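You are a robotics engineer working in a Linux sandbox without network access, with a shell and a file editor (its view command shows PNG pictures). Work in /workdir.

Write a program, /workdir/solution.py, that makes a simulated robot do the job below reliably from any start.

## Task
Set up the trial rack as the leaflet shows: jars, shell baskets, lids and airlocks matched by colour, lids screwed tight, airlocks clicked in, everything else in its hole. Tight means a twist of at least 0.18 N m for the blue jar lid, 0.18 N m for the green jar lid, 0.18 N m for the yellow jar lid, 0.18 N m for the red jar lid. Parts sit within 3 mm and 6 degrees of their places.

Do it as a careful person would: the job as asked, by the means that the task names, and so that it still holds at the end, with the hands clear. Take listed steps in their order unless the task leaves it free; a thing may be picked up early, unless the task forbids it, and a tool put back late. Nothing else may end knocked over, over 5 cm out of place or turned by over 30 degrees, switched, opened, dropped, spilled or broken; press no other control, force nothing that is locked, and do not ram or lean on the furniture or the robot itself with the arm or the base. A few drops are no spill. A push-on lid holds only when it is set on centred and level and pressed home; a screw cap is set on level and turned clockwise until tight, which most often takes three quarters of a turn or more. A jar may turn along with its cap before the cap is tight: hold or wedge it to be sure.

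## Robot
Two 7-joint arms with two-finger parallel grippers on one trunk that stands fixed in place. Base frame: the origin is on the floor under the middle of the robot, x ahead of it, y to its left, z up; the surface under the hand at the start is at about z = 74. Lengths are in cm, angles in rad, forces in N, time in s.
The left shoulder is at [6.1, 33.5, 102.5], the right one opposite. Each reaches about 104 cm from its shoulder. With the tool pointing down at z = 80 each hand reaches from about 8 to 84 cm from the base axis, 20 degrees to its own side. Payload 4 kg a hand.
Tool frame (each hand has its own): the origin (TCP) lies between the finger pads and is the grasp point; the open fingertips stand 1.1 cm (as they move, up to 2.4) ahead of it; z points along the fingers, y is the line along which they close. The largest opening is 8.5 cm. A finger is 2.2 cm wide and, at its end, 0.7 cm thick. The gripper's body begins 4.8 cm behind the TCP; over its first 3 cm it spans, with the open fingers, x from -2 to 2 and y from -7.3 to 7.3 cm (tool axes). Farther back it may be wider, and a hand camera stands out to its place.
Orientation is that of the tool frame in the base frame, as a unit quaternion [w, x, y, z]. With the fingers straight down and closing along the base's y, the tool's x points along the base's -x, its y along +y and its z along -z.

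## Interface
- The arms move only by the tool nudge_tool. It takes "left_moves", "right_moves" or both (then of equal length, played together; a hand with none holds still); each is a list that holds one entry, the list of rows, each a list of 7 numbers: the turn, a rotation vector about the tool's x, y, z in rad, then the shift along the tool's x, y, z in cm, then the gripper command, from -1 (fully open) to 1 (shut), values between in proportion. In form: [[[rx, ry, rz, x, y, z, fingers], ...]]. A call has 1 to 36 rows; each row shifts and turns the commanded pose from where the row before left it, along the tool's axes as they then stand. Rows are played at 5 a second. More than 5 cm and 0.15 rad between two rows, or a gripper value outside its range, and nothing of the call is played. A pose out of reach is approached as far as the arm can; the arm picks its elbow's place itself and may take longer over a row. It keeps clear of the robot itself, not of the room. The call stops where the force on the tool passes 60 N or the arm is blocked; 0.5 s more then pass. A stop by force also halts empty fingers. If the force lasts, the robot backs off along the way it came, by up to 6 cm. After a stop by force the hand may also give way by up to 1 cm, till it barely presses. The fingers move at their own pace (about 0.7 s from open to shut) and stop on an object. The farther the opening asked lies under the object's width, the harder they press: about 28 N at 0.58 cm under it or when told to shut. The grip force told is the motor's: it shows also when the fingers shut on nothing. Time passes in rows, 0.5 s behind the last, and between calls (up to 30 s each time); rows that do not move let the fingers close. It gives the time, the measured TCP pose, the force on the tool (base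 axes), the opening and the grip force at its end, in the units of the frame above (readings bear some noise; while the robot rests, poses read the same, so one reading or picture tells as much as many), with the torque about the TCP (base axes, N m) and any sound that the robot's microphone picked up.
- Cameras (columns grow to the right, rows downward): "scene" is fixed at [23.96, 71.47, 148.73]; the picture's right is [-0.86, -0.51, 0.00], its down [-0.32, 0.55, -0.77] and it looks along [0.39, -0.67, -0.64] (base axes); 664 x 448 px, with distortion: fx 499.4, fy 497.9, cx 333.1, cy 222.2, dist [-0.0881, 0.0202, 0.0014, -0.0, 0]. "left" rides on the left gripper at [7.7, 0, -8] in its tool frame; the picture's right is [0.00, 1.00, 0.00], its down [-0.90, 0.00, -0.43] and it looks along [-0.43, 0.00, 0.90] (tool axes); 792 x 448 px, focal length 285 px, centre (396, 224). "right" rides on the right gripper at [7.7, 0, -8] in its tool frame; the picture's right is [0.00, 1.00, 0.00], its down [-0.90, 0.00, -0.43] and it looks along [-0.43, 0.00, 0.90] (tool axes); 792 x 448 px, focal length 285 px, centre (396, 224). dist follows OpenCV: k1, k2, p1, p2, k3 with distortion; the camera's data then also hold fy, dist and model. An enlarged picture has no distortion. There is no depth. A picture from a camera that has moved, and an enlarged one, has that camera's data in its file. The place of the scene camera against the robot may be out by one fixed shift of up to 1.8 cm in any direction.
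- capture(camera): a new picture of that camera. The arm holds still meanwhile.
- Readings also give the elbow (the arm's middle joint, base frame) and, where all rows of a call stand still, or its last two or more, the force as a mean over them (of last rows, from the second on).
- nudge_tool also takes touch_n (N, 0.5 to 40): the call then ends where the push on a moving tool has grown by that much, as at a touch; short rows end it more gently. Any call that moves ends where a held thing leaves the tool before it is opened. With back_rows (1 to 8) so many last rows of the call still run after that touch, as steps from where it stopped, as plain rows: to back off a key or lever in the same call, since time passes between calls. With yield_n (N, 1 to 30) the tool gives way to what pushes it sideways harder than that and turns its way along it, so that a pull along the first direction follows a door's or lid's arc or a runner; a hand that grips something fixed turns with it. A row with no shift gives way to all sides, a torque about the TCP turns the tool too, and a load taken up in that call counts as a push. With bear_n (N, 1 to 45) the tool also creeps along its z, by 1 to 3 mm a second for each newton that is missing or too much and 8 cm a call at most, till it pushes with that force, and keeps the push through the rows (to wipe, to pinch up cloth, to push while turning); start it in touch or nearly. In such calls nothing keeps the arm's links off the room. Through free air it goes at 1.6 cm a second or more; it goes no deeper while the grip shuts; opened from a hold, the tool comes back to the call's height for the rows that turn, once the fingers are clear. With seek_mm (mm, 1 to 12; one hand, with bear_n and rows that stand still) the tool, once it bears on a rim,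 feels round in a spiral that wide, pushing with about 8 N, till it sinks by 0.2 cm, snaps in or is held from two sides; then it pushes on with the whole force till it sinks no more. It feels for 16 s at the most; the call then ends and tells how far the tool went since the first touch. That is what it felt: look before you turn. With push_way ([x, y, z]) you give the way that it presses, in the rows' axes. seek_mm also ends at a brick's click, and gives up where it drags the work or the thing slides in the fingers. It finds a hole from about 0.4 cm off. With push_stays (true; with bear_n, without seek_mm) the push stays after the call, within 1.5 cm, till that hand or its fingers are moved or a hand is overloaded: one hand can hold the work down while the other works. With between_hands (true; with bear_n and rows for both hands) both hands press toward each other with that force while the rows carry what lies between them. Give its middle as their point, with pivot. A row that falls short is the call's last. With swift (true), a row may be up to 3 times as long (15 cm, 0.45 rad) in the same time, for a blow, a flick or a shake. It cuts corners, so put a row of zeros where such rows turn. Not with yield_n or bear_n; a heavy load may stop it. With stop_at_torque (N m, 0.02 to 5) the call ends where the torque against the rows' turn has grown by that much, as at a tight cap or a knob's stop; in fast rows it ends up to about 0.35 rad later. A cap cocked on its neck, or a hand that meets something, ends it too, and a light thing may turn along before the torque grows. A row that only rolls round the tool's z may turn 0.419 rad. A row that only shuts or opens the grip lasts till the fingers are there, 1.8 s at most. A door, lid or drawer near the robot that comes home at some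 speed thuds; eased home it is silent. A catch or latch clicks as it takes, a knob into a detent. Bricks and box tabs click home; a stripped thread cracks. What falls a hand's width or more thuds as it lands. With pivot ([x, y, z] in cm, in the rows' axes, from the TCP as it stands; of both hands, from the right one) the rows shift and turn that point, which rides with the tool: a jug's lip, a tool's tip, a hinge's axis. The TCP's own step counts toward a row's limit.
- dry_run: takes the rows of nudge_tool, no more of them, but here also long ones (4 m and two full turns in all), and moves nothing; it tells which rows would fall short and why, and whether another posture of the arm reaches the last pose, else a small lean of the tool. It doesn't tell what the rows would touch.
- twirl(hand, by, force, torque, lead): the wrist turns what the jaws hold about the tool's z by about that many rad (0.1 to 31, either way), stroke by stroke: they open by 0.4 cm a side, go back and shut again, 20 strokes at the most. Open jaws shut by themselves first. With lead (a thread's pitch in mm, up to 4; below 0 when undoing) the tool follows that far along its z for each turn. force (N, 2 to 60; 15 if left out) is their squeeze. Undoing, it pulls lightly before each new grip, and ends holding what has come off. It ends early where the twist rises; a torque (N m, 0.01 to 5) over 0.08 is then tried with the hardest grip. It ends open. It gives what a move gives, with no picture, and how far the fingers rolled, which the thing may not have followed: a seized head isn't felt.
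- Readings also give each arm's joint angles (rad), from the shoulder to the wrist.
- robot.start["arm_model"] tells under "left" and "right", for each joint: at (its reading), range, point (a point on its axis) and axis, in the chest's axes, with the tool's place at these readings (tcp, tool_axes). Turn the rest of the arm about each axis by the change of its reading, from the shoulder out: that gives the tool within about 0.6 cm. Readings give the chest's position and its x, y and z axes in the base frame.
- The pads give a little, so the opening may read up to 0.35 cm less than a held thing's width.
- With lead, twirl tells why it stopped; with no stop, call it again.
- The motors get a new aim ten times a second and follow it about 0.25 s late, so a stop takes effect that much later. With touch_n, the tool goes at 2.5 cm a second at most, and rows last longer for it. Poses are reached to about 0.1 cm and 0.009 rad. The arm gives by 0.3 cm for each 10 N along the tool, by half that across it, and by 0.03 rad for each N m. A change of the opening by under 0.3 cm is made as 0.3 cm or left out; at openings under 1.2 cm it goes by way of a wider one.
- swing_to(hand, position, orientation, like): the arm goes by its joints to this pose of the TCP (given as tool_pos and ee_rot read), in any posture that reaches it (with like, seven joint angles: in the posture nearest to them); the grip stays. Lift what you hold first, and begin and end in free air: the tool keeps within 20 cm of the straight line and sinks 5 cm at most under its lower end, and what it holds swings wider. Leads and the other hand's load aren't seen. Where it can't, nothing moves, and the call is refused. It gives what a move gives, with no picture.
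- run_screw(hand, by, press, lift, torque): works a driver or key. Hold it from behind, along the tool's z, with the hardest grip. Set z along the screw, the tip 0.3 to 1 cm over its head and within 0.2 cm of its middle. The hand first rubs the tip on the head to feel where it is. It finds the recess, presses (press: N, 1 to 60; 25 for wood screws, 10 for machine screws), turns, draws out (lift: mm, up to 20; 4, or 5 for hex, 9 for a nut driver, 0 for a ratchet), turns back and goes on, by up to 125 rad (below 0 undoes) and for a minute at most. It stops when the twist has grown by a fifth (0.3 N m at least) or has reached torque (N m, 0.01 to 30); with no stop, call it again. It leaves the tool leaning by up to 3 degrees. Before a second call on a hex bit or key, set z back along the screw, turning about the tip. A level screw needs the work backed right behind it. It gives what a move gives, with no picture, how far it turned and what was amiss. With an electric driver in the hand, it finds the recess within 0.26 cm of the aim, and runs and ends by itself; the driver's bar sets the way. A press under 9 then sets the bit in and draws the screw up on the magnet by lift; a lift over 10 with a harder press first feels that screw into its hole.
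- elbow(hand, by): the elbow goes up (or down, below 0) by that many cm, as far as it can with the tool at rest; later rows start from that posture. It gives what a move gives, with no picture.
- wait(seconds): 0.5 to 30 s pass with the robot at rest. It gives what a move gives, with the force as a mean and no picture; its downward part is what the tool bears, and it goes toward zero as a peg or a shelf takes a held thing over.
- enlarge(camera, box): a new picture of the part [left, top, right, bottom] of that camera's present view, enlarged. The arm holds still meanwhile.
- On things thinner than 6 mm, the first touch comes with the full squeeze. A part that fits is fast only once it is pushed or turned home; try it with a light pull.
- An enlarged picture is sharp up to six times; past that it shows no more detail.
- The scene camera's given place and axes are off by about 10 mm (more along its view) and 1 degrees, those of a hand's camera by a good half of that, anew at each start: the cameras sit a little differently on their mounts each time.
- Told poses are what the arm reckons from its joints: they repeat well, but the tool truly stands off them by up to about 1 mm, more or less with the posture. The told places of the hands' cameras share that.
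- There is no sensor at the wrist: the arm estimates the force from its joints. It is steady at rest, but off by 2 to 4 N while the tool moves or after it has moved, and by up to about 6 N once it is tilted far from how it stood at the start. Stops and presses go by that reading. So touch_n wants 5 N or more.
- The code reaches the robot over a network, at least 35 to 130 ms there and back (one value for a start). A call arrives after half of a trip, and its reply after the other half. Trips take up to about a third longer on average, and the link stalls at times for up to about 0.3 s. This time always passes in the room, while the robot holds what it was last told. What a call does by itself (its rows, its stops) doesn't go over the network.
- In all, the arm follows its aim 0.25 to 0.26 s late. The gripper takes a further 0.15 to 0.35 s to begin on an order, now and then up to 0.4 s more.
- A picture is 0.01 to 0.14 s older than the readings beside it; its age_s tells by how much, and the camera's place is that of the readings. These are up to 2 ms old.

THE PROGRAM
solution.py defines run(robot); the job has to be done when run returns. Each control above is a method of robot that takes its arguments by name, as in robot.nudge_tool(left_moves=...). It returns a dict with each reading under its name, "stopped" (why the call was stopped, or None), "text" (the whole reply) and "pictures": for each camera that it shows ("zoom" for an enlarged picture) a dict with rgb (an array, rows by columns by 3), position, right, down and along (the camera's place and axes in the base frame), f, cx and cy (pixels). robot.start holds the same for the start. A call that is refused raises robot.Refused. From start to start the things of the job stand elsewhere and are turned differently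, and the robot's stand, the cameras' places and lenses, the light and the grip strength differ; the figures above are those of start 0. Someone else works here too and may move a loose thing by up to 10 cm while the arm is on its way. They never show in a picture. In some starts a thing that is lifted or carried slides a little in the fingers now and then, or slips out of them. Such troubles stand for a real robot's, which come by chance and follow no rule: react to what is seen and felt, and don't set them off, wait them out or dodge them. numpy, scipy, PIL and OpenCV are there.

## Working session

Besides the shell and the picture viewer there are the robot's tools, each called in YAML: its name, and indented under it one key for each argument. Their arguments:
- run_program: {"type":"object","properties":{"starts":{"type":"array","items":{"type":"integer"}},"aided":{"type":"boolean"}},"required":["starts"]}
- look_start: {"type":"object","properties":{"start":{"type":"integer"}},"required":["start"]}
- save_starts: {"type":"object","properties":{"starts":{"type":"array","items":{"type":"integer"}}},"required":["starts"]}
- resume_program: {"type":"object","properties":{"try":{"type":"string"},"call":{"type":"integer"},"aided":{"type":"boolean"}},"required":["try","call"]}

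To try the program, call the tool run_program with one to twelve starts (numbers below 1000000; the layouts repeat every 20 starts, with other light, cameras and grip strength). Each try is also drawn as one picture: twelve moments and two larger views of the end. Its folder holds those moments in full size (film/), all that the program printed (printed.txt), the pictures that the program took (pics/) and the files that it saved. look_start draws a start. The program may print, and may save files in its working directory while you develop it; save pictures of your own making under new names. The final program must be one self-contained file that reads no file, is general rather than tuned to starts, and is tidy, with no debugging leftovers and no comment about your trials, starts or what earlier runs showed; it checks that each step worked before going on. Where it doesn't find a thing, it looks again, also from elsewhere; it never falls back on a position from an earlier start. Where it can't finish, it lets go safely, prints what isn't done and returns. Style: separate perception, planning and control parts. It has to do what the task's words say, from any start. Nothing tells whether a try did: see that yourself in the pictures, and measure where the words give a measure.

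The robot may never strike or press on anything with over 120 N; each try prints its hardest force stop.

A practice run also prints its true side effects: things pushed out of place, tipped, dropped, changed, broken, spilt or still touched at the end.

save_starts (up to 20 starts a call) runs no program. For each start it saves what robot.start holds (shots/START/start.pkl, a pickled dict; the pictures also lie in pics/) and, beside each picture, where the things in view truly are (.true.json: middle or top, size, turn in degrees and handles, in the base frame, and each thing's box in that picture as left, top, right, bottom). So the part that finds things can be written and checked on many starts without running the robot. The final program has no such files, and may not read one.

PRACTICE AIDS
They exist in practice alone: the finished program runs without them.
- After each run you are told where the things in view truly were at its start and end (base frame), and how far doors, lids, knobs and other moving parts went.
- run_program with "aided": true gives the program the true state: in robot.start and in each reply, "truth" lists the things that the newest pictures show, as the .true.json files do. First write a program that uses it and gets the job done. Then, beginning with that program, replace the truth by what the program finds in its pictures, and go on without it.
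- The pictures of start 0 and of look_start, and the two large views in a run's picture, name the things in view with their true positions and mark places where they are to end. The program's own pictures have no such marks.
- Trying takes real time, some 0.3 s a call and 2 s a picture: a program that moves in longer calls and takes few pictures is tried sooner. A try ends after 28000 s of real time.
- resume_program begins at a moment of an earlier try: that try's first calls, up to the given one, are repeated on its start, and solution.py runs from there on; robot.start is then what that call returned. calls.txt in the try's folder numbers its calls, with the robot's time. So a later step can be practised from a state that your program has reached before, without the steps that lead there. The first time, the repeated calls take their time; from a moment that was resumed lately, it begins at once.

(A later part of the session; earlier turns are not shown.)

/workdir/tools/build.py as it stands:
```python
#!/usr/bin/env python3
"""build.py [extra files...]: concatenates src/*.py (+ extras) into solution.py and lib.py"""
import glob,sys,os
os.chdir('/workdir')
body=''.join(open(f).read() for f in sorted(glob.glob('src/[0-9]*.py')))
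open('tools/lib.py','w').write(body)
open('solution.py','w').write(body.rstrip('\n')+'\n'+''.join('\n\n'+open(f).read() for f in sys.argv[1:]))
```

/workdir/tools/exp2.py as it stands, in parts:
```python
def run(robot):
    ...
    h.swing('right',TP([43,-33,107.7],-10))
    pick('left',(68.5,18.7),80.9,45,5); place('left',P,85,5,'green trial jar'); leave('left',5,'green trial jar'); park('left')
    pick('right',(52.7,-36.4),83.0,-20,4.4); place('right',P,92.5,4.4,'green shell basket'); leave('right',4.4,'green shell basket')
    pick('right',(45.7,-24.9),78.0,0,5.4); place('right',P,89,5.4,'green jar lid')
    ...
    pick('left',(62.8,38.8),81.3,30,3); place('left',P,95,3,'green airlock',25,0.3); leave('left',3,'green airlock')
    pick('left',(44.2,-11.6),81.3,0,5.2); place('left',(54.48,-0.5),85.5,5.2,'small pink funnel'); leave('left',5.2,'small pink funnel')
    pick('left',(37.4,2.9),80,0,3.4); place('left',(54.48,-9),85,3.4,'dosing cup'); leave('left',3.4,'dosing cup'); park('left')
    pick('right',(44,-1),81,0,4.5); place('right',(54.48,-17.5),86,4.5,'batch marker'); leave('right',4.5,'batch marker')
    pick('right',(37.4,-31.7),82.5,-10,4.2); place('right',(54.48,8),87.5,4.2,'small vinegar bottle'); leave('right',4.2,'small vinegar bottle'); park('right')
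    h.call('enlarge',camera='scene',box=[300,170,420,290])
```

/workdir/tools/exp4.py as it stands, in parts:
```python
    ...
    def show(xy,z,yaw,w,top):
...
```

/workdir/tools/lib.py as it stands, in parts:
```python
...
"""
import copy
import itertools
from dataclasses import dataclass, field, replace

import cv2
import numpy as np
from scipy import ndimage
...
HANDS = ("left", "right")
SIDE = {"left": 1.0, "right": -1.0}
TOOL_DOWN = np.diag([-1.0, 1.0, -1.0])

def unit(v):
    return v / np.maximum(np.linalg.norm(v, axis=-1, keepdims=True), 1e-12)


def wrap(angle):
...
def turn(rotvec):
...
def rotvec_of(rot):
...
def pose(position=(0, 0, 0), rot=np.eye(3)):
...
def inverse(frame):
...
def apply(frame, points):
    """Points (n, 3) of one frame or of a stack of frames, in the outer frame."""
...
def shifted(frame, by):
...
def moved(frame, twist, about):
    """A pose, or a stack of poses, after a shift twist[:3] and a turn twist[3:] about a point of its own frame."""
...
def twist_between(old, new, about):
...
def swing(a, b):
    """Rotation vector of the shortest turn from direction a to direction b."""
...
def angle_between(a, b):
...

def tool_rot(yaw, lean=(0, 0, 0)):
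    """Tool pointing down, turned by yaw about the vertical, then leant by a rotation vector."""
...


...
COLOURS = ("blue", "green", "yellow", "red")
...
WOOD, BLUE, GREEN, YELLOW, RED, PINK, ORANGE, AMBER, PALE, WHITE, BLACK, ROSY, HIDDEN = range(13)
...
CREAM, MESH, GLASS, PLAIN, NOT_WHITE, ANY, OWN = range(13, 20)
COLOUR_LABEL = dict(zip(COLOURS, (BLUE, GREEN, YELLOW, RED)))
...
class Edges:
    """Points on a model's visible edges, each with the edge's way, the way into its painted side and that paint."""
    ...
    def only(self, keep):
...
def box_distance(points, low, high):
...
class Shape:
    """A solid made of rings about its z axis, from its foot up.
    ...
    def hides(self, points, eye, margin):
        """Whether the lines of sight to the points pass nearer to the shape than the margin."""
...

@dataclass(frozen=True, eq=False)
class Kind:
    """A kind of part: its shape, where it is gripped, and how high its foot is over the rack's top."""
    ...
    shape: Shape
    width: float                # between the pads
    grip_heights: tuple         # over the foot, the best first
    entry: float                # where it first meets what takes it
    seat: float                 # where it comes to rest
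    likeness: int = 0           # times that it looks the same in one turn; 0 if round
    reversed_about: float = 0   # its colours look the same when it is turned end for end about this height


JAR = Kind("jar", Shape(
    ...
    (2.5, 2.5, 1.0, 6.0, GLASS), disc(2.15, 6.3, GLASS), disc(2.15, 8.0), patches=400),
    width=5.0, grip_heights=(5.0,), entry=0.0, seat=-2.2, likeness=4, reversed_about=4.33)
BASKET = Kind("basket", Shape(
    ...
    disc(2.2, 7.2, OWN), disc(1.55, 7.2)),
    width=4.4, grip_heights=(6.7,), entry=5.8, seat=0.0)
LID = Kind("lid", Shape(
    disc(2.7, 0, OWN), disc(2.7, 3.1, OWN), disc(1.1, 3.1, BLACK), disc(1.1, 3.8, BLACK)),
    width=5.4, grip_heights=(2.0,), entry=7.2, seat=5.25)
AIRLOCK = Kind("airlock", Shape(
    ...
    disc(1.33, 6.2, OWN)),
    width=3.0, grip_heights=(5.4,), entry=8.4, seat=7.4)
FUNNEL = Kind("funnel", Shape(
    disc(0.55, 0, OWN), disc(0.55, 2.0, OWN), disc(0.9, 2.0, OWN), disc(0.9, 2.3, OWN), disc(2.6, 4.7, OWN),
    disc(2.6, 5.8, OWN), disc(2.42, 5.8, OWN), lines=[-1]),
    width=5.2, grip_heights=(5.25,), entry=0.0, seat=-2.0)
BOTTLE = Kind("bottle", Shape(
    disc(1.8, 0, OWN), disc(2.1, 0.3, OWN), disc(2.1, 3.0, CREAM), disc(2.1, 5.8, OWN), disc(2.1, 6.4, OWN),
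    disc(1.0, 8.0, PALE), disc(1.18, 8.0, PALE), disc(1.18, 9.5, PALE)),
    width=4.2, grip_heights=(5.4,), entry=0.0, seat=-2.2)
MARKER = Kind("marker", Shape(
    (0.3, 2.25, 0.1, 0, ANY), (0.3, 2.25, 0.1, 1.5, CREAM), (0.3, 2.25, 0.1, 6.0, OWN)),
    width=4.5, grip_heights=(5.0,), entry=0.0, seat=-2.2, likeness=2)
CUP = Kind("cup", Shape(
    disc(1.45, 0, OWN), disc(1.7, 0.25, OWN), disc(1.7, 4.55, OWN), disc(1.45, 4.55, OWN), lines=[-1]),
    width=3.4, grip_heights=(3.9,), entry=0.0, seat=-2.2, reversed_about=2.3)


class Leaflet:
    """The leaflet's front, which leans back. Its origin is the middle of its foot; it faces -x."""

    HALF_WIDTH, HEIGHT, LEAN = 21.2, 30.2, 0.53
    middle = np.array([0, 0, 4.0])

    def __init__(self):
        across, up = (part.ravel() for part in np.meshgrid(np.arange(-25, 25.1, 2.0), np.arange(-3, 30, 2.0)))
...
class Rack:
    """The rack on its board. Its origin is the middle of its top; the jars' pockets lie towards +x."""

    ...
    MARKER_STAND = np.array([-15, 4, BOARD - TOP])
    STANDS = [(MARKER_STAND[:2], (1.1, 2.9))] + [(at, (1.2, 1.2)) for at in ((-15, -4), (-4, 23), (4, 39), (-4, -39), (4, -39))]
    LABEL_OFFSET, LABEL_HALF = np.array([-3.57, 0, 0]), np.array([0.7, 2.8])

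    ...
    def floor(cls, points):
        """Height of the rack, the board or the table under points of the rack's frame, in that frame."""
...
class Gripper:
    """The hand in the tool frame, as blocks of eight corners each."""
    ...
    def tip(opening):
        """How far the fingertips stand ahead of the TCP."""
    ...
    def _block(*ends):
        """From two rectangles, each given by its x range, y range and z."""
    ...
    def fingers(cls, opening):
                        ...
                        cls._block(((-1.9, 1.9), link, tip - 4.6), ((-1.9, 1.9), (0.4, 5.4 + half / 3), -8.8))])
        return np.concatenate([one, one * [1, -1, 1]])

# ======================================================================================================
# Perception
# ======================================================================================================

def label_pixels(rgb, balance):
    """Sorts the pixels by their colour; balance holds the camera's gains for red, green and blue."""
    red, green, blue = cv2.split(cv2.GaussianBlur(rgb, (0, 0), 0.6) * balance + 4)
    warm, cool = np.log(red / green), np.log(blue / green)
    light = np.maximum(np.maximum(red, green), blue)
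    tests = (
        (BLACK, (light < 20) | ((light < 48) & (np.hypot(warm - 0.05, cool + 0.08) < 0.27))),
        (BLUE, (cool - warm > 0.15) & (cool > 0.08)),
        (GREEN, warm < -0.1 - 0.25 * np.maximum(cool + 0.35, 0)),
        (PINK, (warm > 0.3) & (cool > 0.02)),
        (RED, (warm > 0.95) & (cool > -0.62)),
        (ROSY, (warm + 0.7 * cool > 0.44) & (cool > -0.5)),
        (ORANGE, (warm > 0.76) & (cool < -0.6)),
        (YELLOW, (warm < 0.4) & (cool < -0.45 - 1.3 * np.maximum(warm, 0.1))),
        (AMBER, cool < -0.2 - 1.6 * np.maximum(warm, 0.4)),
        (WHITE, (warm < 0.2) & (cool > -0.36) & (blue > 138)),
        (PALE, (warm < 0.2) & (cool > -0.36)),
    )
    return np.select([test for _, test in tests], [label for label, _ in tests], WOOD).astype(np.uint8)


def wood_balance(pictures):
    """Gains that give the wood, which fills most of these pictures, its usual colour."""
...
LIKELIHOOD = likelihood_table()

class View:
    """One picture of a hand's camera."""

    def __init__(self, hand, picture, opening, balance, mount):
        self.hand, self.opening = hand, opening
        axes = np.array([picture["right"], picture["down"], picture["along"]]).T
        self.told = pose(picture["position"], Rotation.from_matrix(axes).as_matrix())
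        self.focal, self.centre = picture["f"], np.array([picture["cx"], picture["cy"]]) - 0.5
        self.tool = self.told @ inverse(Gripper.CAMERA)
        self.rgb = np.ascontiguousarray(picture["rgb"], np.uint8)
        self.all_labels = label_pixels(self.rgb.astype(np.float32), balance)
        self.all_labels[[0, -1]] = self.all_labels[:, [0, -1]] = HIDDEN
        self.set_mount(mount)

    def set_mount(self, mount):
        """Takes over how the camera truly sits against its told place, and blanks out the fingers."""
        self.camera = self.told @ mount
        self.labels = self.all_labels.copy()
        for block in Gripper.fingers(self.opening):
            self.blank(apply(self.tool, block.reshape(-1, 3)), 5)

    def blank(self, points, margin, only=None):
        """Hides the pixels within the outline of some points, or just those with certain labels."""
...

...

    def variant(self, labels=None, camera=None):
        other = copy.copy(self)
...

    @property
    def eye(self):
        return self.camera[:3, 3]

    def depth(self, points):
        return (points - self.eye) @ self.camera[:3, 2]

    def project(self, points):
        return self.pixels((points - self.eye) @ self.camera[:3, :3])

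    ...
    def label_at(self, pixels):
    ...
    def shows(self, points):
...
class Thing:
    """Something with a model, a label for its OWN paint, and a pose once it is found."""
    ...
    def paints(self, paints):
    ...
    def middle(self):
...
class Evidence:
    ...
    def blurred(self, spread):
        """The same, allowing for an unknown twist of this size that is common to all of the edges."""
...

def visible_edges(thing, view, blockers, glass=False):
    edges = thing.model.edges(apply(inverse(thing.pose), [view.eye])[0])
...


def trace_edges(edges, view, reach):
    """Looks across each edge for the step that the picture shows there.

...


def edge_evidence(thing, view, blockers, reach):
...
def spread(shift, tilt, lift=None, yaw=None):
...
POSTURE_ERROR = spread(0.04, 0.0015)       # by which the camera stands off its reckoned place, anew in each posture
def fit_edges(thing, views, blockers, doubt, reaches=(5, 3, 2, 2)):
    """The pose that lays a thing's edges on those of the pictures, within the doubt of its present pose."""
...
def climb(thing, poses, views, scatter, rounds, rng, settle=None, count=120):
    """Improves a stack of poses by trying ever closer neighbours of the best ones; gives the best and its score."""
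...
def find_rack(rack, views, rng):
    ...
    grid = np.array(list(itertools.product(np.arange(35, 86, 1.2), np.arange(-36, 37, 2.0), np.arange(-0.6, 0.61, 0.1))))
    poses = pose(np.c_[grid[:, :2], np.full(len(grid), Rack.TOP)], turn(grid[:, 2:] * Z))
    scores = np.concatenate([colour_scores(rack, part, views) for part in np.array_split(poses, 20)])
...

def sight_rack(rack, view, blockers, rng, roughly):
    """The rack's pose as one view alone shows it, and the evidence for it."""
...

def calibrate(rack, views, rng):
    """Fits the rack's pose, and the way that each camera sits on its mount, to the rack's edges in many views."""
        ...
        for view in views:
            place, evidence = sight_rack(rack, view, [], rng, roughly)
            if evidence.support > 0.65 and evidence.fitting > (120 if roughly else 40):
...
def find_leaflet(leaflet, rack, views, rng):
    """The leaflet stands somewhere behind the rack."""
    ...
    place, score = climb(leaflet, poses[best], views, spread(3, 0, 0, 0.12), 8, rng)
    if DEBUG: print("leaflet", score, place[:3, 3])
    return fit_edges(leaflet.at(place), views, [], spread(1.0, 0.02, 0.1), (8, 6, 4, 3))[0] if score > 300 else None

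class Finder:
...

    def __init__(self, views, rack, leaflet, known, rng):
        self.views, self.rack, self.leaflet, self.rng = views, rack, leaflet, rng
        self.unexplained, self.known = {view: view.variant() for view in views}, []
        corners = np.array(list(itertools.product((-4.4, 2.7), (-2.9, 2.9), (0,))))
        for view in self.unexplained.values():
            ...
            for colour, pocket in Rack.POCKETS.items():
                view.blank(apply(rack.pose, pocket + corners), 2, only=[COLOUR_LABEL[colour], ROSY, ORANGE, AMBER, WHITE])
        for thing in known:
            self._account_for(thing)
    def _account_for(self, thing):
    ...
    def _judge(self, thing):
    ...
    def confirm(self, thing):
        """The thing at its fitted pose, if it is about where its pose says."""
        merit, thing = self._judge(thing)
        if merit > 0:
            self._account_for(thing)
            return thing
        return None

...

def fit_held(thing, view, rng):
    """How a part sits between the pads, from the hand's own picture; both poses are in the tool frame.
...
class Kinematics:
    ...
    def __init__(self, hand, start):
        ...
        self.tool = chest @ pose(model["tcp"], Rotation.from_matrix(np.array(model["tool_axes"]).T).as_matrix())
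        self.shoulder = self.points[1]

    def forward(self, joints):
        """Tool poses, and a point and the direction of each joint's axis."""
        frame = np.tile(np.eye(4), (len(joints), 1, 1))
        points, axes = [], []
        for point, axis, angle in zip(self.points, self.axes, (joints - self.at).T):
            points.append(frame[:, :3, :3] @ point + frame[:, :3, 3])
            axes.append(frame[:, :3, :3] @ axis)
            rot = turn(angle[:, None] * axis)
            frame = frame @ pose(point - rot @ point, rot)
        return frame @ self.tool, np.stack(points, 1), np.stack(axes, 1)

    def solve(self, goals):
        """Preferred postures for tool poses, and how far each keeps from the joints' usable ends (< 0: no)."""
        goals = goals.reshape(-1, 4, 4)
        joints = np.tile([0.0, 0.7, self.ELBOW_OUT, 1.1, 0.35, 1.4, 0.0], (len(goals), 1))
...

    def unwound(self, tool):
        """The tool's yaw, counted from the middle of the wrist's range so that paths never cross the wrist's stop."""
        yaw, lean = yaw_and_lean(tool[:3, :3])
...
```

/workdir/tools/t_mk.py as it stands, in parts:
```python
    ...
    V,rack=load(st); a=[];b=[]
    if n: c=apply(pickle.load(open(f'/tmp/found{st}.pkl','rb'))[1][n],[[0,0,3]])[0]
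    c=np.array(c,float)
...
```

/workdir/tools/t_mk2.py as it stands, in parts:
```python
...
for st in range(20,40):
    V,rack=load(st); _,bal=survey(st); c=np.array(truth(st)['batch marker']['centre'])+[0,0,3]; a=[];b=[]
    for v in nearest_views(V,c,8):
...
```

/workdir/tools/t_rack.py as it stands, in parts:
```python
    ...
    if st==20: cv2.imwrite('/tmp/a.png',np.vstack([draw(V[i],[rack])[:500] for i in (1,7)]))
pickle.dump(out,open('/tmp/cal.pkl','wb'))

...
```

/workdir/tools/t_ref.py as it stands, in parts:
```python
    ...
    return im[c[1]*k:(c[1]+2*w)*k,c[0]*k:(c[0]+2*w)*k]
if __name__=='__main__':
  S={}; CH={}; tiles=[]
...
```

```bash
cd /workdir && python3 - <<'E'
p='src/00_head.py'; s=open(p).read()
s=s.replace("import copy\nimport itertools\nfrom dataclasses import dataclass, field, replace\n","import copy\nimport functools\nimport itertools\nfrom collections import Counter\nfrom dataclasses import dataclass, replace\n")
a=s.index("def tool_rot(")
s=s[:a]+'''def spun(frame, angles):
    """A stack of poses: the frame turned about its own z axis by each of the angles."""
    return frame @ pose(rot=turn(np.outer(angles, Z)))


def tool_rot(yaw, lean=(0, 0, 0)):
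    """Tool pointing down, turned by yaw about the vertical, then leant by a rotation vector."""
    return turn(lean) @ turn(np.multiply.outer(yaw, Z)) @ TOOL_DOWN


def poses_along(positions, rots, step, roll):
    """Even steps of a motion whose positions and rotations are functions of a share from 0 to 1."""
    probe = np.linspace(0, 1, 13)
    shifts = np.linalg.norm(np.diff(positions(probe), axis=0), axis=1)
    turns = np.linalg.norm(rotvec_of(np.swapaxes(rots(probe)[:-1], 1, 2) @ rots(probe)[1:]), axis=1)
    count = int(np.ceil(12 * max(shifts.max() / step, turns.max() / roll, 1e-6)))
    shares = np.arange(1, count + 1) / count
    return pose(positions(shares), rots(shares))


def line(start, end, step=3.5, roll=0.12):
    """Poses on the straight way from one pose to another, without the first."""
    shift, rotvec = end[:3, 3] - start[:3, 3], rotvec_of(end[:3, :3] @ start[:3, :3].T)
    return poses_along(lambda share: start[:3, 3] + np.outer(share, shift),
                       lambda share: turn(np.outer(share, rotvec)) @ start[:3, :3], step, roll)


def level_lines(start, end, rider, step=3.5, roll=0.13):
    """Like line, but the rider (axes that are fixed in the moving frame) yaws about the vertical and leans no more
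    than at the ends. Gives the way with the shorter yaw, then the one that yaws the other way round."""
    ends = np.array([start[:3, :3], end[:3, :3]]) @ rider
    leans = swing(Z, ends[:, :, 2])
    first, last = rotvec_of(turn(-leans) @ ends)[:, 2]
    shift, short = end[:3, 3] - start[:3, 3], wrap(last - first)
    for yaw in (short, short - np.copysign(2 * np.pi, short)):
        if abs(yaw) < 5.7:
            yield poses_along(lambda share: start[:3, 3] + np.outer(share, shift),
                              lambda share: (turn(leans[0] + np.outer(share, leans[1] - leans[0]))
                                             @ turn(np.outer(first + share * yaw, Z)) @ rider.T), step, roll)
'''
open(p,'w').write(s)

p='src/20_models.py'; s=open(p).read()
s=s.replace('''@dataclass(frozen=True, eq=False)
class Kind:''','''@dataclass(frozen=True)
class Grip:
    """Where the pads may take a part."""
    height: float               # of the middle of their contact, over the part's foot
    overlap: float              # by which the fingertips pass that middle
    width: float
    cost: float = 0
    quarters: tuple = None      # quarter turns about the part at which the pads meet flats; None if it is round there


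@dataclass(frozen=True, eq=False)
class Kind:''')
s=s.replace('''    width: float                # between the pads
    grip_heights: tuple         # over the foot, the best first
''','''    grips: tuple
''')
s=s.replace("    likeness: int = 0           # times that it looks the same in one turn; 0 if round\n","    likeness: int = 0           # in how many ways, turned about its axis, it goes there; 0 if it is round\n")
s=s.replace('''about this height
''','''about this height
    push: float = 0             # force that it needs to click in
''')
s=s.replace("width=5.0, grip_heights=(5.0,), entry","grips=(Grip(4.7, 1.3, 5.0, 0, (0, 1, 2, 3)), Grip(5.2, 0.8, 5.0, 0.4, (0, 1, 2, 3)), Grip(7.2, 0.8, 4.3, 1.5)),\n    entry")
s=s.replace("width=4.4, grip_heights=(6.7,),","grips=(Grip(6.6, 0.75, 4.4),),")
s=s.replace("width=5.4, grip_heights=(2.0,),","grips=(Grip(2.0, 1.0, 5.4), Grip(2.4, 0.7, 5.4, 0.5)),")
s=s.replace("width=3.0, grip_heights=(5.4,), entry=8.4, seat=7.4)","grips=(Grip(5.4, 1.4, 3.0), Grip(5.2, 0.8, 3.0, 0.3)), entry=8.4, seat=7.4, push=25)")
s=s.replace("width=5.2, grip_heights=(5.25,),","grips=(Grip(5.25, 0.9, 5.2),),")
s=s.replace("width=4.2, grip_heights=(5.4,),","grips=(Grip(5.2, 1.2, 4.2), Grip(5.6, 0.8, 4.2, 0.4), Grip(8.8, 0.7, 2.4, 1.5)),")
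s=s.replace("    (0.3, 2.25, 0.1, 0, ANY), (0.3, 2.25, 0.1, 1.5, CREAM), (0.3, 2.25, 0.1, 6.0, OWN)),\n    width=4.5, grip_heights=(5.0,), entry=0.0, seat=-2.2, likeness=2)",
"    (0.3, 2.25, 0.1, 0, CREAM), (0.3, 2.25, 0.1, 6.0, OWN)),\n    grips=(Grip(4.8, 1.2, 4.5, 0, (0, 2)), Grip(5.0, 1.0, 0.6, 1.0, (1, 3)), Grip(4.8, 0.25, 4.5, 1.5, (0, 2))),\n    entry=0.0, seat=-2.2, likeness=1)")
s=s.replace("width=3.4, grip_heights=(3.9,), entry","grips=(Grip(3.8, 1.0, 3.4), Grip(4.0, 0.7, 3.4, 0.4)), entry")
s=s.replace('''seat=-2.2, reversed_about=2.3)
''','''seat=-2.2, reversed_about=2.3)

STEPS = ((JAR,), (BASKET,), (LID,), (AIRLOCK,), (FUNNEL, BOTTLE), (MARKER, CUP))       # the leaflet's order
STANDS_ON = {BASKET: JAR, LID: BASKET, AIRLOCK: LID}
LID_TIGHT_SEAT, THREAD_PITCH, LID_TORQUE = 4.6, 0.3, 0.27


def block(half_length, half_width, corner, height):
    return Shape((half_length, half_width, corner, 0, WOOD), (half_length, half_width, corner, height, WOOD))
''')
a=s.index("    STANDS = [("); b=s.index("    LABEL_OFFSET")
s=s[:a]+'''    RING_STAND = block(1.2, 1.2, 1.2, 1.3)
    FIXTURES = (((0, 0), block(*HALF, 0.1, TOP - BOARD)), (MARKER_STAND[:2], block(1.1, 2.9, 0.1, 1.4)),
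                *zip(((-15, -4), (-4, 23), (4, 39), (-4, -39), (4, -39)), [RING_STAND] * 5))
'''+s[b:]
a=s.index("        return np.concatenate([one, one * [1, -1, 1]])")
s=s[:a]+'''        return np.concatenate([one, one * [1, -1, 1]])

    @classmethod
    def body(cls):
        boxes = (((-2, 2), 4.2, -10, -4.8), ((-3.6, 3.6), 3.6, -20, -10), ((6.6, 10), 1.5, -11, -7.4),
                 ((3.6, 7), 1.0, -12.5, -9), ((3.5, 8), 4.6, -16.5, -13.5), ((-5.3, -2.8), 1.5, -11.8, -8.2),
                 ((-4.4, 4.4), 4.4, -36, -20))
        return np.array([cls._block((xs, (-y, y), back), (xs, (-y, y), front)) for xs, y, back, front in boxes])

    @classmethod
    @functools.lru_cache(maxsize=None)
    def skin(cls, opening, grip_width):
        """Points on the hand's surface, with the fingers as long as they get when they shut to the grip's width,
        and the room that each point should have to spare."""
        fingers = cls.fingers(opening)
        fingers[[0, 5], 0, ..., 2] = cls.tip(grip_width)
        fingers[[0, 5], 1, ..., 2] = fingers[[1, 6], 0, ..., 2] = cls.tip(grip_width) - 0.35
        spacings = [0.6, 0.7, 0.8, 1.1, 1.6] * 2 + [2.2, 2.4, 1.3, 1.8, 1.8, 1.8, 3.5]
        points, spare = [], []
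        for corners, spacing in zip(np.concatenate([fingers, cls.body()]), spacings):
            counts = [2 + int(np.linalg.norm(np.diff(corners, axis=k), axis=-1).max() / spacing) for k in range(3)]
            shares = np.array(list(itertools.product(*(np.linspace(0, 1, count) for count in counts))))
            shares = shares[np.any(shares % 1 == 0, axis=1)]
            points.append(np.einsum("ni,nj,nk,ijkx->nx", *(np.c_[1 - share, share] for share in shares.T), corners))
            spare.append(np.full(len(shares), 0.4 * max(spacing - 0.8, 0)))
        return np.concatenate(points), np.concatenate(spare)
'''
open(p,'w').write(s)

p='src/40_kinematics.py'; s=open(p).read()
a=s.index("        self.shoulder = self.points[1]"); b=s.index("    def solve(")
s=s[:a]+'''        self.shoulder = self.points[1]
        self.screws = np.zeros((7, 4, 4))
        self.screws[:, :3, :3] = np.cross(np.eye(3), self.axes[:, None])
        self.screws[:, :3, 3] = np.cross(self.points, self.axes)

    def forward(self, joints):
        """Tool poses, and a point and the direction of each joint's axis."""
        angles = (joints - self.at)[..., None, None]
        frames = np.eye(4) + np.sin(angles) * self.screws + (1 - np.cos(angles)) * (self.screws @ self.screws)
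        for k in range(1, 7):
            frames[:, k] = frames[:, k - 1] @ frames[:, k]
        rots = frames[..., :3, :3]
        return (frames[:, -1] @ self.tool, (rots @ self.points[..., None])[..., 0] + frames[..., :3, 3],
                (rots @ self.axes[..., None])[..., 0])

'''+s[b:]
s=s[:s.index("\n    def unwound")]
open(p,'w').write(s)

p='src/30_perception.py'; s=open(p).read()
a=s.index("class View:"); b=s.index("    def blank(self")
s=s[:a]+'''class View:
    """One picture of a hand's camera; hulls are sets of points around the robot's own parts, which hide the scene."""

    def __init__(self, hand, picture, balance, mount, hulls):
        self.hand = hand
        axes = np.array([picture["right"], picture["down"], picture["along"]]).T
        self.told = pose(picture["position"], Rotation.from_matrix(axes).as_matrix())
        self.camera, self.tool = self.told @ mount, self.told @ inverse(Gripper.CAMERA)
        self.focal, self.centre = picture["f"], np.array([picture["cx"], picture["cy"]]) - 0.5
        self.rgb, self.hulls = np.ascontiguousarray(picture["rgb"], np.uint8), hulls
        self.all_labels = label_pixels(self.rgb.astype(np.float32), balance)
        self.all_labels[[0, -1]] = self.all_labels[:, [0, -1]] = HIDDEN
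        self.set_mount(mount)

    def set_mount(self, mount):
        """Takes over how the camera truly sits against its told place, and blanks out the robot."""
        self.camera, self.labels = self.told @ mount, self.all_labels.copy()
        for hull in self.hulls:
            self.blank(hull, 5)

'''+s[b:]
a=s.index("    def variant(self"); b=s.index("    @property\n    def eye")
s=s[:a]+'''    def variant(self, labels=None, frame=np.eye(4)):
        """A copy with other labels, or carried along by a frame."""
        other = copy.copy(self)
        other.labels = (self.labels if labels is None else labels).copy()
        other.camera, other.tool = frame @ self.camera, frame @ self.tool
        return other

'''+s[b:]
s=s.replace('''    def depth(self, points):
        return (points - self.eye) @ self.camera[:3, 2]

''','')
a=s.index("def visible_edges("); b=s.index("def trace_edges(")
s=s[:a]+'''def in_sight(points, eye, blockers):
    seen, ways = np.ones(len(points), bool), unit(points - eye)
    for other in blockers:
        near = seen & (np.linalg.norm(np.cross(other.middle - eye, ways), axis=1) < other.model.radius)
        if near.any():
            back = inverse(other.pose)
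            seen[near] = ~other.model.hides(apply(back, points[near]), apply(back, [eye])[0], 0.12)
    return seen


def visible_edges(thing, view, blockers, glass=False):
    edges = thing.model.edges(apply(inverse(thing.pose), [view.eye])[0])
    rot = thing.pose[:3, :3]
    edges = Edges(apply(thing.pose, edges.points), edges.along @ rot.T, edges.inward @ rot.T, thing.paints(edges.paints))
    edges = edges.only(view.shows(edges.points) & (glass | (edges.paints != GLASS)))
    return edges.only(in_sight(edges.points, view.eye, blockers))


def colour_share(thing, views, blockers):
    """How much of what the views should show of a thing's own colour they do show."""
    shape, matches = thing.model, [np.ones(2)]
    for view in views:
        eye = apply(inverse(thing.pose), [view.eye])[0]
        facing = (shape.patch_paints == OWN) & (np.sum(unit(shape.patch_normals) * unit(eye - shape.patches), 1) > 0.2)
        points = apply(thing.pose, shape.patches[facing & ~shape.hides(shape.patches, eye, -0.09)])
        labels = view.label_at(view.project(points))[in_sight(points, view.eye, blockers)]
        matches.append(LIKELIHOOD[thing.own, labels[labels != HIDDEN]] >= 0)
    return np.concatenate(matches).mean()


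'''+s[b:]
a=s.index("def sight_rack("); b=s.index("def calibrate(")
s=s[:a]+'''def sight_rack(rack, view, rng, roughly):
    """The rack's pose as one view alone shows it, and the evidence for it."""
    if roughly:
        rack = rack.at(climb(rack, rack.pose[None], [view], spread(1.0, 0, 0.5, 0.02), 6, rng)[0])
    doubt, reaches = (spread(0.6, 0.015), (6, 4, 3, 2, 2)) if roughly else (spread(0.2, 0.005), (3, 2, 2))
    place, _ = fit_edges(rack, [view], [], doubt, reaches)
    return place, edge_evidence(rack.at(place), view, [], 2).blurred(POSTURE_ERROR)


def anchored(view, rack, blockers):
    """The view, set right by the rack's edges in it; this takes out most of the error of the arm's posture."""
    place, evidence = fit_edges(rack, [view], blockers, spread(0.15, 0.002), (6, 4, 3, 2))
    if DEBUG: print("    anchor", view.hand, twist_between(rack.pose, place, 0 * X).round(3), round(evidence.support, 2), evidence.fitting)
    return view.variant(frame=rack.pose @ inverse(place)) if evidence.support > 0.6 else view


'''+s[b:]
s=s.replace("sight_rack(rack, view, [], rng, roughly)","sight_rack(rack, view, rng, roughly)")
s=s.replace('''    if DEBUG: print("leaflet", score, place[:3, 3])\n''','')
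s=s.replace("np.full(len(grid), Rack.TOP)","np.full(len(grid), Rack.TOP)")
s=s.replace('''    def __init__(self, views, rack, leaflet, known, rng):
        self.views, self.rack, self.leaflet, self.rng = views, rack, leaflet, rng
        self.unexplained, self.known = {view: view.variant() for view in views}, []
''','''    def __init__(self, views, scene, rng):
        self.views, self.rack, self.leaflet, self.rng = views, scene.rack, scene.leaflet, rng
        self.unexplained, self.known = {view: view.variant() for view in views}, list(scene.fixtures)
''')
s=s.replace("view.blank(apply(rack.pose, pocket + corners), 2, only=[COLOUR_LABEL[colour], ROSY, ORANGE, AMBER, WHITE])\n        for thing in known:","view.blank(apply(self.rack.pose, pocket + corners), 2, only=[COLOUR_LABEL[colour], ROSY, ORANGE, AMBER, WHITE])\n        for thing in scene.located():")
a=s.index("def fit_held(")
s=s[:a]+'''def fit_held(thing, tool, views, blockers, rng):
    """A held part's pose and the support for it. The pads fix it sideways, but it may have slid or swivelled."""
    back = inverse(tool)
    thing, views = thing.at(back @ thing.pose), [view.variant(frame=back) for view in views]
    blockers = [other.at(back @ other.pose) for other in blockers]
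    firm, evidence = fit_edges(thing, views, blockers, np.array([0.15, 0.12, 0.12, 0.008, 0.02, 0.01]), (5, 3, 2, 2))
    fits = [(evidence.support + 0.05, firm)]
    guesses = moved(thing.pose, rng.normal(size=(500, 6)) * [0.7, 0, 1.0, 0, 0.25, 0], thing.model.middle)
    coloured, _ = climb(thing, guesses, views, np.array([0.3, 0, 0.4, 0, 0.1, 0]), 5, rng)
    for place in (firm, coloured):
        for reaches in ((10, 7, 4), (3, 2, 2)):
            place, evidence = fit_edges(thing.at(place), views, blockers, np.array([0.5, 0.1, 0.5, 0.006, 0.12, 0.01]), reaches)
        fits.append((evidence.support, place))
    support, place = max(fits, key=lambda fit: fit[0])
    if DEBUG: print("    held", [round(float(f[0]), 2) for f in fits], twist_between(thing.pose, place, 0 * X).round(2))
    return tool @ place, support


class Scene:
    """What is known of the things on the table. A part without a pose is not found yet, lost or in a hand."""

    def __init__(self, rng):
        self.rng = rng
        self.rack, self.leaflet, self.fixtures = Thing("rack", Rack()), Thing("leaflet", Leaflet()), []
        self.parts = [Thing(f"{colour} {kind.name}", kind.shape, COLOUR_LABEL[colour], kind, colour)
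                      for kind in (JAR, BASKET, LID, AIRLOCK) for colour in COLOURS]
        self.parts += [Thing(kind.name, kind.shape, own, kind)
                       for kind, own in ((FUNNEL, PINK), (BOTTLE, AMBER), (MARKER, WHITE), (CUP, ORANGE))]

    def set_rack(self, place):
        self.rack.pose = place
        self.fixtures = [Thing("fixture", shape, pose=place @ pose([*at, Rack.BOARD - Rack.TOP])) for at, shape in Rack.FIXTURES]

    def located(self):
        return [part for part in self.parts if part.pose is not None]

    def solids(self, but=None):
        return self.fixtures + [part for part in self.located() if but is None or part.name != but.name]

    def below(self, part):
        """The part that has to be in its place before this one, if any."""
        return next((other for other in self.parts if other.kind is STANDS_ON.get(part.kind) and other.colour == part.colour), None)

    def seat(self, part):
        hole = Rack.POCKETS[part.colour] if part.colour else Rack.HOLES[part.kind]
        return self.rack.pose @ pose(hole + part.kind.seat * Z)

    def offset_from_seat(self, part):
        """How far the part is beside and over its seat, and by how much it leans."""
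        local = inverse(self.seat(part)) @ part.pose
        return np.linalg.norm(local[:2, 3] + local[:2, 2] * part.model.height / 2), local[2, 3], angle_between(local[:3, 2], Z)

    def revise(self, views, parts):
        """Holds the parts' poses against fresh views. Those that are not there lose their pose, and are returned."""
        lost = []
        for part in parts:
            seen_in, others = nearest_views(views, part.middle), self.solids(part)
            place, evidence = fit_edges(part, seen_in, others, spread(0.25, 0.01, 0.1, 0.03), (5, 3, 2))
            share = colour_share(part, seen_in, others)
            if DEBUG and evidence.expected > 30 and (evidence.support < 0.6 or share < 0.8): print("    revise", part.name, round(evidence.support, 2), evidence.expected, share.round(2))
            if (evidence.expected > 30 and evidence.support < 0.5 and share < 0.7) or share < 0.3:
                lost.append(part)
        for part in lost:
            part.pose = None
        return lost

    def find(self, views, parts, low, high):
        """Gives a pose to those of the parts that the views show between two corners."""
        finder = Finder(views, self, self.rng)
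        for part in parts:
            if part.kind is MARKER:
                part.pose = finder.confirm(part.at(self.rack.pose @ pose(Rack.MARKER_STAND)))
        found = finder.search([part for part in parts if part.pose is None], low, high)
        for part in parts:
            part.pose = found.get(part.name, part.pose)
            if part.kind is MARKER and part.pose is not None and part.pose[0, 0] < 0:
                part.pose = spun(part.pose, [np.pi])[0]
'''
s=s.replace('''        """The thing at its fitted pose, if it is about where its pose says."""
        merit, thing = self._judge(thing)
        if merit > 0:
            self._account_for(thing)
            return thing
''','''        """The thing's fitted pose, if it is about where its pose says."""
        merit, thing = self._judge(thing)
        if merit > 0:
            self._account_for(thing)
            return thing.pose
''')
open(p,'w').write(s)
E
cat > src/50_planning.py <<'E'

# ======================================================================================================
# Planning
# ======================================================================================================

AZIMUTHS = np.linspace(0, 2 * np.pi, 24, endpoint=False)
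TRAVEL_FLOOR = Rack.BOARD + 11.0        # what travels stays over this height, and so over any loose part
HOVER = 1.2                             # a held part is measured this far over what takes it
RELEASE_GAP = 0.45                      # by which each finger leaves a part


@dataclass
class Berth:
    """Where a part is to come to rest, and how far it goes down after it first meets what takes it."""
    pose: np.ndarray
    lead_in: float = 0


@dataclass
class Load:
    """A part in a hand: its pose in the tool frame, and the grip."""
    part: Thing
    pose: np.ndarray
    grip: Grip

    def at(self, tool):
        return self.part.at(tool @ self.pose)


@dataclass
class Pick:
    """A way to take up a part, and the tool's pose that will then bring it to its berth."""
    cost: float
    hand: str
    grip: Grip
    opening: float
    grasp: np.ndarray           # the tool's pose in the part's frame
    release: np.ndarray = None

    def hover(self, part):
        """The tool's pose over the part. From there it comes down as steeply as it can with the part between its pads."""
        tool = part.pose @ self.grasp
        way = unit(Z - tool[2, 1] * tool[:3, 1])
        rise = apply(part.pose, part.model.skin)[:, 2].max() + 5.0 - tool[2, 3]
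        return shifted(tool, rise * way)


@dataclass
class Screwing:
    """A way to turn a lid: the tool's poses along one clockwise stroke. An upright tool can leave strokes to the wrist."""
    pick: Pick
    stroke: np.ndarray
    upright: bool


def tightness_cost(clearance):
    return np.where(clearance < 0.05, np.inf, np.interp(clearance, [0.05, 0.2, 0.4, 0.7], [5, 2, 0.6, 0]))


def grasps(grip, tilt):
    """Tool poses in a part's frame at each of the azimuths, leant about the line along which the fingers close."""
    rots = turn(np.outer(AZIMUTHS, Z)) @ turn(tilt * Y) @ TOOL_DOWN
    return pose(grip.height * Z - (Gripper.tip(grip.width) - grip.overlap) * rots[:, :, 2], rots)


class Planner:
    """Chooses grasps, viewpoints and routes that the arms can follow and that keep clear of the scene."""

    TILTS = np.radians([0, 10, -10, 20, -20, 30, -30, 40, -40, 50, -50, 62, -62, 75, -75, 90, -90, 135, -135])
    HANDS_APART = 24.0

    def __init__(self, scene, body):
        self.scene, self.body = scene, body

    # ---- room and reach

    def clearance(self, tools, skin, but=None):
        """For each tool pose, the room that is left around a set of points which ride with it."""
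        points, spare = apply(tools, skin[0]), skin[1]
        room = points[..., 2] - Rack.TABLE + 0.25
        if self.scene.rack.pose is not None:
            local = apply(inverse(self.scene.rack.pose), points)
            room = np.minimum(room, box_distance(local, *Rack.BOARD_CORNERS) + 0.25)
            room = np.minimum(room, np.minimum(34 - local[..., 0], 76 - np.abs(local[..., 1])))
        if self.scene.leaflet.pose is not None:
            room = np.minimum(room, self.scene.leaflet.model.distance(apply(inverse(self.scene.leaflet.pose), points)) - 0.4)
        low, high = points.min((0, 1)) - 3, points.max((0, 1)) + 3
        for solid in self.scene.solids(but):
            if box_distance(solid.middle, low, high) < solid.model.radius:
                near = np.all(np.abs(points - solid.middle) < solid.model.radius + 3, axis=-1)
                room[near] = np.minimum(room[near], solid.model.distance(apply(inverse(solid.pose), points[near])))
        return (room - spare).min(-1)

    def _way_clearance(self, tools, ways, skin, but):
        """The same, for poses that are reached from the given directions."""
        room = self.clearance(tools, skin, but)
        for distance in (1.3, 2.8, 4.5):
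            open_ = room > 0
            if open_.any():
                room[open_] = np.minimum(room[open_], self.clearance(shifted(tools, distance * ways)[open_], skin, but))
        return room

    def _apart(self, hand, tools):
        """Whether the hand keeps its distance from the other hand, and its wrist from the trunk."""
        backs = np.outer(np.arange(0, -32, -7.5), Z)
        own, other = apply(tools, backs), apply(self.body.tools[other_hand(hand)], backs)
        return ((np.linalg.norm(own[:, :, None] - other, axis=-1).min((1, 2)) > self.HANDS_APART)
                & (np.linalg.norm(own[:, -1, :2], axis=1) > 24))

    def _reach_cost(self, hand, tools, wanted):
        cost = np.full(len(tools), np.inf)
        if wanted.any():
            margin = self.body.arms[hand].solve(tools[wanted])[1]
            cost[wanted] = np.where(margin < 0, np.inf, np.interp(margin, [0, 0.15, 0.4], [1.0, 0.3, 0]))
        return cost

    @staticmethod
    def _raised(tools, points, floor=TRAVEL_FLOOR):
        return shifted(tools, np.maximum(floor - apply(tools, points)[..., 2].min(-1), 0)[..., None] * Z)

    # ---- routes

    def route(self, hand, end, opening, load=None, start=None, joints=None):
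        """Tool poses up, across and down to a pose, and the posture there; None if there is no such way."""
        start, joints = (self.body.tools[hand], self.body.joints[hand]) if start is None else (start, joints)
        points, spare = Gripper.skin(round(opening, 1), round(opening, 1))
        if load:
            points = np.concatenate([points, apply(load.pose, load.part.model.skin)])
            spare = np.pad(spare, (0, len(points) - len(spare)))
        for rider in [load.pose[:3, :3], TOOL_DOWN] if load else [TOOL_DOWN]:
            for across in level_lines(start, end, rider):
                if not self._apart(hand, across).all():
                    continue
                for rise in (0, 2, 4.5, 7.5, 11):
                    top = self._raised(np.concatenate([[start], across]), points, TRAVEL_FLOOR + rise)
                    if self.clearance(top, (points, spare), load and load.part).min() > 1.0:
                        corners = [start, *top, end]
                        steps = [line(a, b, 4.5, 0.145) for a, b in zip(corners, corners[1:])]
                        path = np.concatenate([steps[0], top[:1], *steps[1:-1], top[-1:], steps[-1]])
                        postures = self.body.arms[hand].follow(joints, path)
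                        if postures is not None:
                            return path, postures[-1]
                        break
        return None

    def within_reach(self, hand, tool):
        """The pose, or the nearest one that the arm can take in its preferred posture."""
        inward = unit((self.body.arms[hand].shoulder - tool[:3, 3]) * [1, 1, 0])
        tries = sorted(itertools.product(np.arange(0, 16, 2.0), np.arange(0, 0.9, 0.15)), key=lambda t: t[0] + 15 * t[1])
        tools = np.array([pose(tool[:3, 3] + shift * inward, turn(SIDE[hand] * yaw * Z) @ tool[:3, :3]) for shift, yaw in tries])
        return tools[np.argmax(self.body.arms[hand].solve(tools)[1] > 0.08)]

    def route_to_view(self, hand, target, wanted, elevation):
        """A route to where the hand's camera sees a point, as nearly as may be from the wanted level direction."""
        grid = np.array(list(itertools.product(np.radians([0, -20, 20, -40, 40, -65, 65, -90, 90, -130, 130]), (0, 0.2),
                                               (30, 37, 44), AZIMUTHS[::2], (0, 0.35))))
        aside, steeper, distance, yaw, lean = grid.T
        level = turn(np.outer(aside, Z)) @ unit(wanted * [1, 1, 0])
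        eyes = target + distance[:, None] * (level * np.cos(elevation + steeper)[:, None] + np.outer(np.sin(elevation + steeper), Z))
        rots = tool_rot(yaw, lean[:, None] * np.cross(Z, level))
        tools = pose(eyes - rots @ Gripper.CAMERA[:3, 3], rots)
        local = apply(inverse(tools @ Gripper.CAMERA), [target])[:, 0]
        right, down = local[:, :2].T / np.maximum(local[:, 2], 1)
        usable = (np.abs(right) < 0.95) & (down > -0.5) & (down < np.where(np.abs(right) > 0.7, 0.2, -0.05))
        yawing = np.arccos(np.clip(rots[:, :, 0] @ self.body.tools[hand][:3, 0], -1, 1))
        cost = np.abs(aside) + 1.5 * steeper + 0.02 * distance + 0.15 * yawing + 0.3 * lean
        cost += self._reach_cost(hand, tools, usable & self._apart(hand, tools))
        for k in np.argsort(cost)[:25]:
            if np.isfinite(cost[k]) and self.clearance(tools[k:k + 1], Gripper.skin(1.4, 1.4))[0] > 1.5:
                found = self.route(hand, tools[k], self.body.asked[hand])
                if found:
                    return found[0]
        return None

    # ---- grasps

    def _release_cost(self, part, grip, tools):
        skin = Gripper.skin(round(grip.width + 2 * RELEASE_GAP, 1), grip.width)
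        return tightness_cost(self._way_clearance(tools, Z, skin, part) + 0.15)

    def _over_berth(self, part, berth, tools):
        """The tool's poses when it brings the part in over the berth."""
        lowest = apply(berth.pose, part.model.skin)[:, 2].min()
        return shifted(tools, max(TRAVEL_FLOOR - lowest, berth.lead_in + HOVER) * Z)

    def _picks_with(self, part, berth, grip, gap, tilt):
        frames, opening, count = grasps(grip, tilt), round(grip.width + 2 * gap, 1), len(AZIMUTHS)
        takes, releases = part.pose @ frames, berth.pose @ frames
        allowed = (np.abs(takes[:, 2, 1]) < 0.6) & (takes[:, 2, 2] < 0.2)
        if grip.quarters:
            allowed &= np.isin(np.arange(count), np.array(grip.quarters) * count // 4)
        if not allowed.any():
            return []
        take_cost = np.full(count, np.inf)
        ways = unit(Z - takes[:, 2:3, 1] * takes[:, :3, 1])
        take_cost[allowed] = tightness_cost(self._way_clearance(takes[allowed], ways[allowed], Gripper.skin(opening, grip.width), part))
        steps = np.arange(count) - np.arange(count)[:, None]
        paired = np.isfinite(take_cost)[:, None] & (steps % (count // (part.kind.likeness or count)) == 0)
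        if not paired.any():
            return []
        release_cost = np.full(count, np.inf)
        release_cost[paired.any(0)] = self._release_cost(part, grip, releases[paired.any(0)])
        lifted = shifted(takes, max(TRAVEL_FLOOR - apply(part.pose, part.model.skin)[:, 2].min(), 0) * Z)
        turning = np.arccos(np.clip(takes[:, :3, 0] @ releases[:, :3, 0].T, -1, 1))
        picks = []
        for hand in HANDS:
            taking = take_cost + self._reach_cost(hand, lifted, np.isfinite(take_cost) & np.isfinite(release_cost).any())
            releasing = release_cost + self._reach_cost(hand, self._over_berth(part, berth, releases),
                                                        np.isfinite(release_cost) & np.isfinite(taking).any())
            crossing = max(-SIDE[hand] * (part.middle[1] - self.scene.rack.pose[1, 3]), 0) / 15
            costs = np.where(paired, taking[:, None] + releasing + 0.12 * turning + crossing, np.inf)
            for a, b in zip(*np.unravel_index(np.argsort(costs, axis=None)[:3], costs.shape)):
                if np.isfinite(costs[a, b]):
                    picks.append(Pick(costs[a, b], hand, grip, opening, frames[a], releases[b]))
        return picks

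    def picks(self, part, berth, limit=np.inf):
        """Ways to take a part to a berth that cost less than the limit, the best first."""
        options = sorted(((grip.cost + narrow + 2.0 * abs(tilt) ** 1.2, grip, gap, tilt) for grip in part.kind.grips
                          for gap, narrow in ((0.8, 0), (0.45, 0.3)) for tilt in self.TILTS), key=lambda option: option[0])
        waiting = []
        for base, *option in options:
            while waiting and waiting[0].cost <= min(base, limit):
                yield waiting.pop(0)
            if base < limit:
                waiting += [replace(pick, cost=pick.cost + base) for pick in self._picks_with(part, berth, *option)]
                waiting.sort(key=lambda pick: pick.cost)
        yield from (pick for pick in waiting if pick.cost < limit)

    def can_follow(self, part, berth, pick):
        """Whether the arm gets through the whole of a pick from its present posture."""
        arm, take, hover = self.body.arms[pick.hand], part.pose @ pick.grasp, pick.hover(part)
        coming = self.route(pick.hand, hover, pick.opening)
        postures = coming and arm.follow(coming[1], line(hover, take))
        if postures is None:
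            return False
        load, over = Load(part, inverse(pick.grasp), pick.grip), shifted(pick.release, (berth.lead_in + HOVER) * Z)
        carrying = self.route(pick.hand, over, pick.grip.width, load, take, postures[-1])
        return bool(carrying) and arm.follow(carrying[1], line(over, pick.release)) is not None

    def route_to_berth(self, hand, load, berth):
        """A route that ends with the load hovering over its berth."""
        ways = load.part.kind.likeness or len(AZIMUTHS)
        tools = spun(berth.pose, np.arange(ways) * 2 * np.pi / ways) @ inverse(load.pose)
        overs = shifted(tools, (berth.lead_in + HOVER) * Z)
        cost = self._release_cost(load.part, load.grip, tools)
        cost += 0.12 * np.arccos(np.clip(tools[:, :3, 0] @ self.body.tools[hand][:3, 0], -1, 1))
        cost += np.minimum(self._reach_cost(hand, self._over_berth(load.part, berth, tools), np.isfinite(cost)), 3)
        for k in np.argsort(cost)[:np.isfinite(cost).sum()]:
            found = self.route(hand, overs[k], load.grip.width, load)
            if found and self.body.arms[hand].follow(found[1], line(overs[k], tools[k])) is not None:
                return found[0]
        return None

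    def resting_places(self, part, near):
        """Berths on free spots of the board, standing and lying; the nearer to a point, the sooner."""
        grid = np.array(list(itertools.product(np.arange(-17, 5.1, 2), np.arange(-39, 39.1, 2), [Rack.BOARD - Rack.TOP])))
        spots = apply(self.scene.rack.pose, grid)
        room = np.full(len(spots), 9.0)
        for solid in self.scene.solids(part):
            outline = apply(solid.pose, solid.model.skin)
            room = np.minimum(room, np.linalg.norm((spots[:, None] - outline)[..., :2], axis=-1).min(1))
        room[Rack.floor(grid) == 0] = 0
        merit = np.where(room > part.model.radius + 1, room - 0.06 * np.linalg.norm(spots - near, axis=1), -np.inf)
        rots = [] if part.kind in (AIRLOCK, FUNNEL, MARKER) else [np.eye(3)]
        rots += [turn(yaw * Z) @ turn(np.pi / 2 * Y) for yaw in np.radians([180, 135, 225, 90, 270])]
        for _ in range(3):
            if np.isfinite(merit.max()):
                spot = spots[merit.argmax()]
                merit[np.linalg.norm(spots - spot, axis=1) < 16] = -np.inf
                for rot in rots:
                    foot = spot - rot @ part.model.middle * [1, 1, 0]
                    yield Berth(pose(foot - (part.model.skin @ rot[2]).min() * Z, rot))

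    def screwings(self, lid):
        """Ways to screw a lid down, the best first."""
        grip, count = LID.grips[0], len(AZIMUTHS)
        opening = round(grip.width + 2 * RELEASE_GAP, 1)
        for tilt in np.radians([0, 6, -6, 10, -10, 15, -15, 22, -22]):
            frames, found = grasps(grip, tilt), []
            clear = self.clearance(shifted(lid.pose @ frames, -0.6 * Z), Gripper.skin(opening, grip.width), lid) > 0.05
            for hand in HANDS:
                cost = self._reach_cost(hand, shifted(lid.pose @ frames, 3.5 * Z), clear)
                for first in range(count):
                    stroke = (first - np.arange(9 if tilt == 0 else 7)) % count
                    if np.isfinite(cost[stroke]).all():
                        crossing = -0.02 * SIDE[hand] * (lid.pose[1, 3] - self.scene.rack.pose[1, 3])
                        yawing = 0.1 * angle_between((lid.pose @ frames[first])[:3, 0], self.body.tools[hand][:3, 0])
                        pick = Pick(cost[stroke].max() + crossing + yawing, hand, grip, opening, frames[first])
                        found.append(Screwing(pick, frames[stroke], tilt == 0 and clear.all()))
            yield from sorted(found, key=lambda screwing: screwing.pick.cost)[:4]
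E
sed -i 's/^def unit(v):/def other_hand(hand):\n    return HANDS[1 - HANDS.index(hand)]\n\n\ndef unit(v):/' src/00_head.py
cat > tools/data.py <<'E'
import sys,glob,time,json,pickle,os; sys.path.insert(0,'/workdir/tools')
from lib import *
import lib
np.set_printoptions(precision=3,suppress=True,linewidth=170)
PAL=np.array([[60,60,60],[255,80,0],[0,200,0],[0,255,255],[0,0,255],[200,120,255],[0,130,255],[0,70,120],[170,170,170],[255,255,255],[0,0,0],[120,120,255],[120,0,120]],np.uint8)
def rundir(st): return glob.glob(f'/workdir/runs/{st}' if '_' in str(st) else f'/workdir/runs/00[789]_start{st}')[0]
def pic(f):
    p=json.load(open(f[:-4]+'.json')); p['rgb']=cv2.imread(f)[:,:,::-1].copy(); return p
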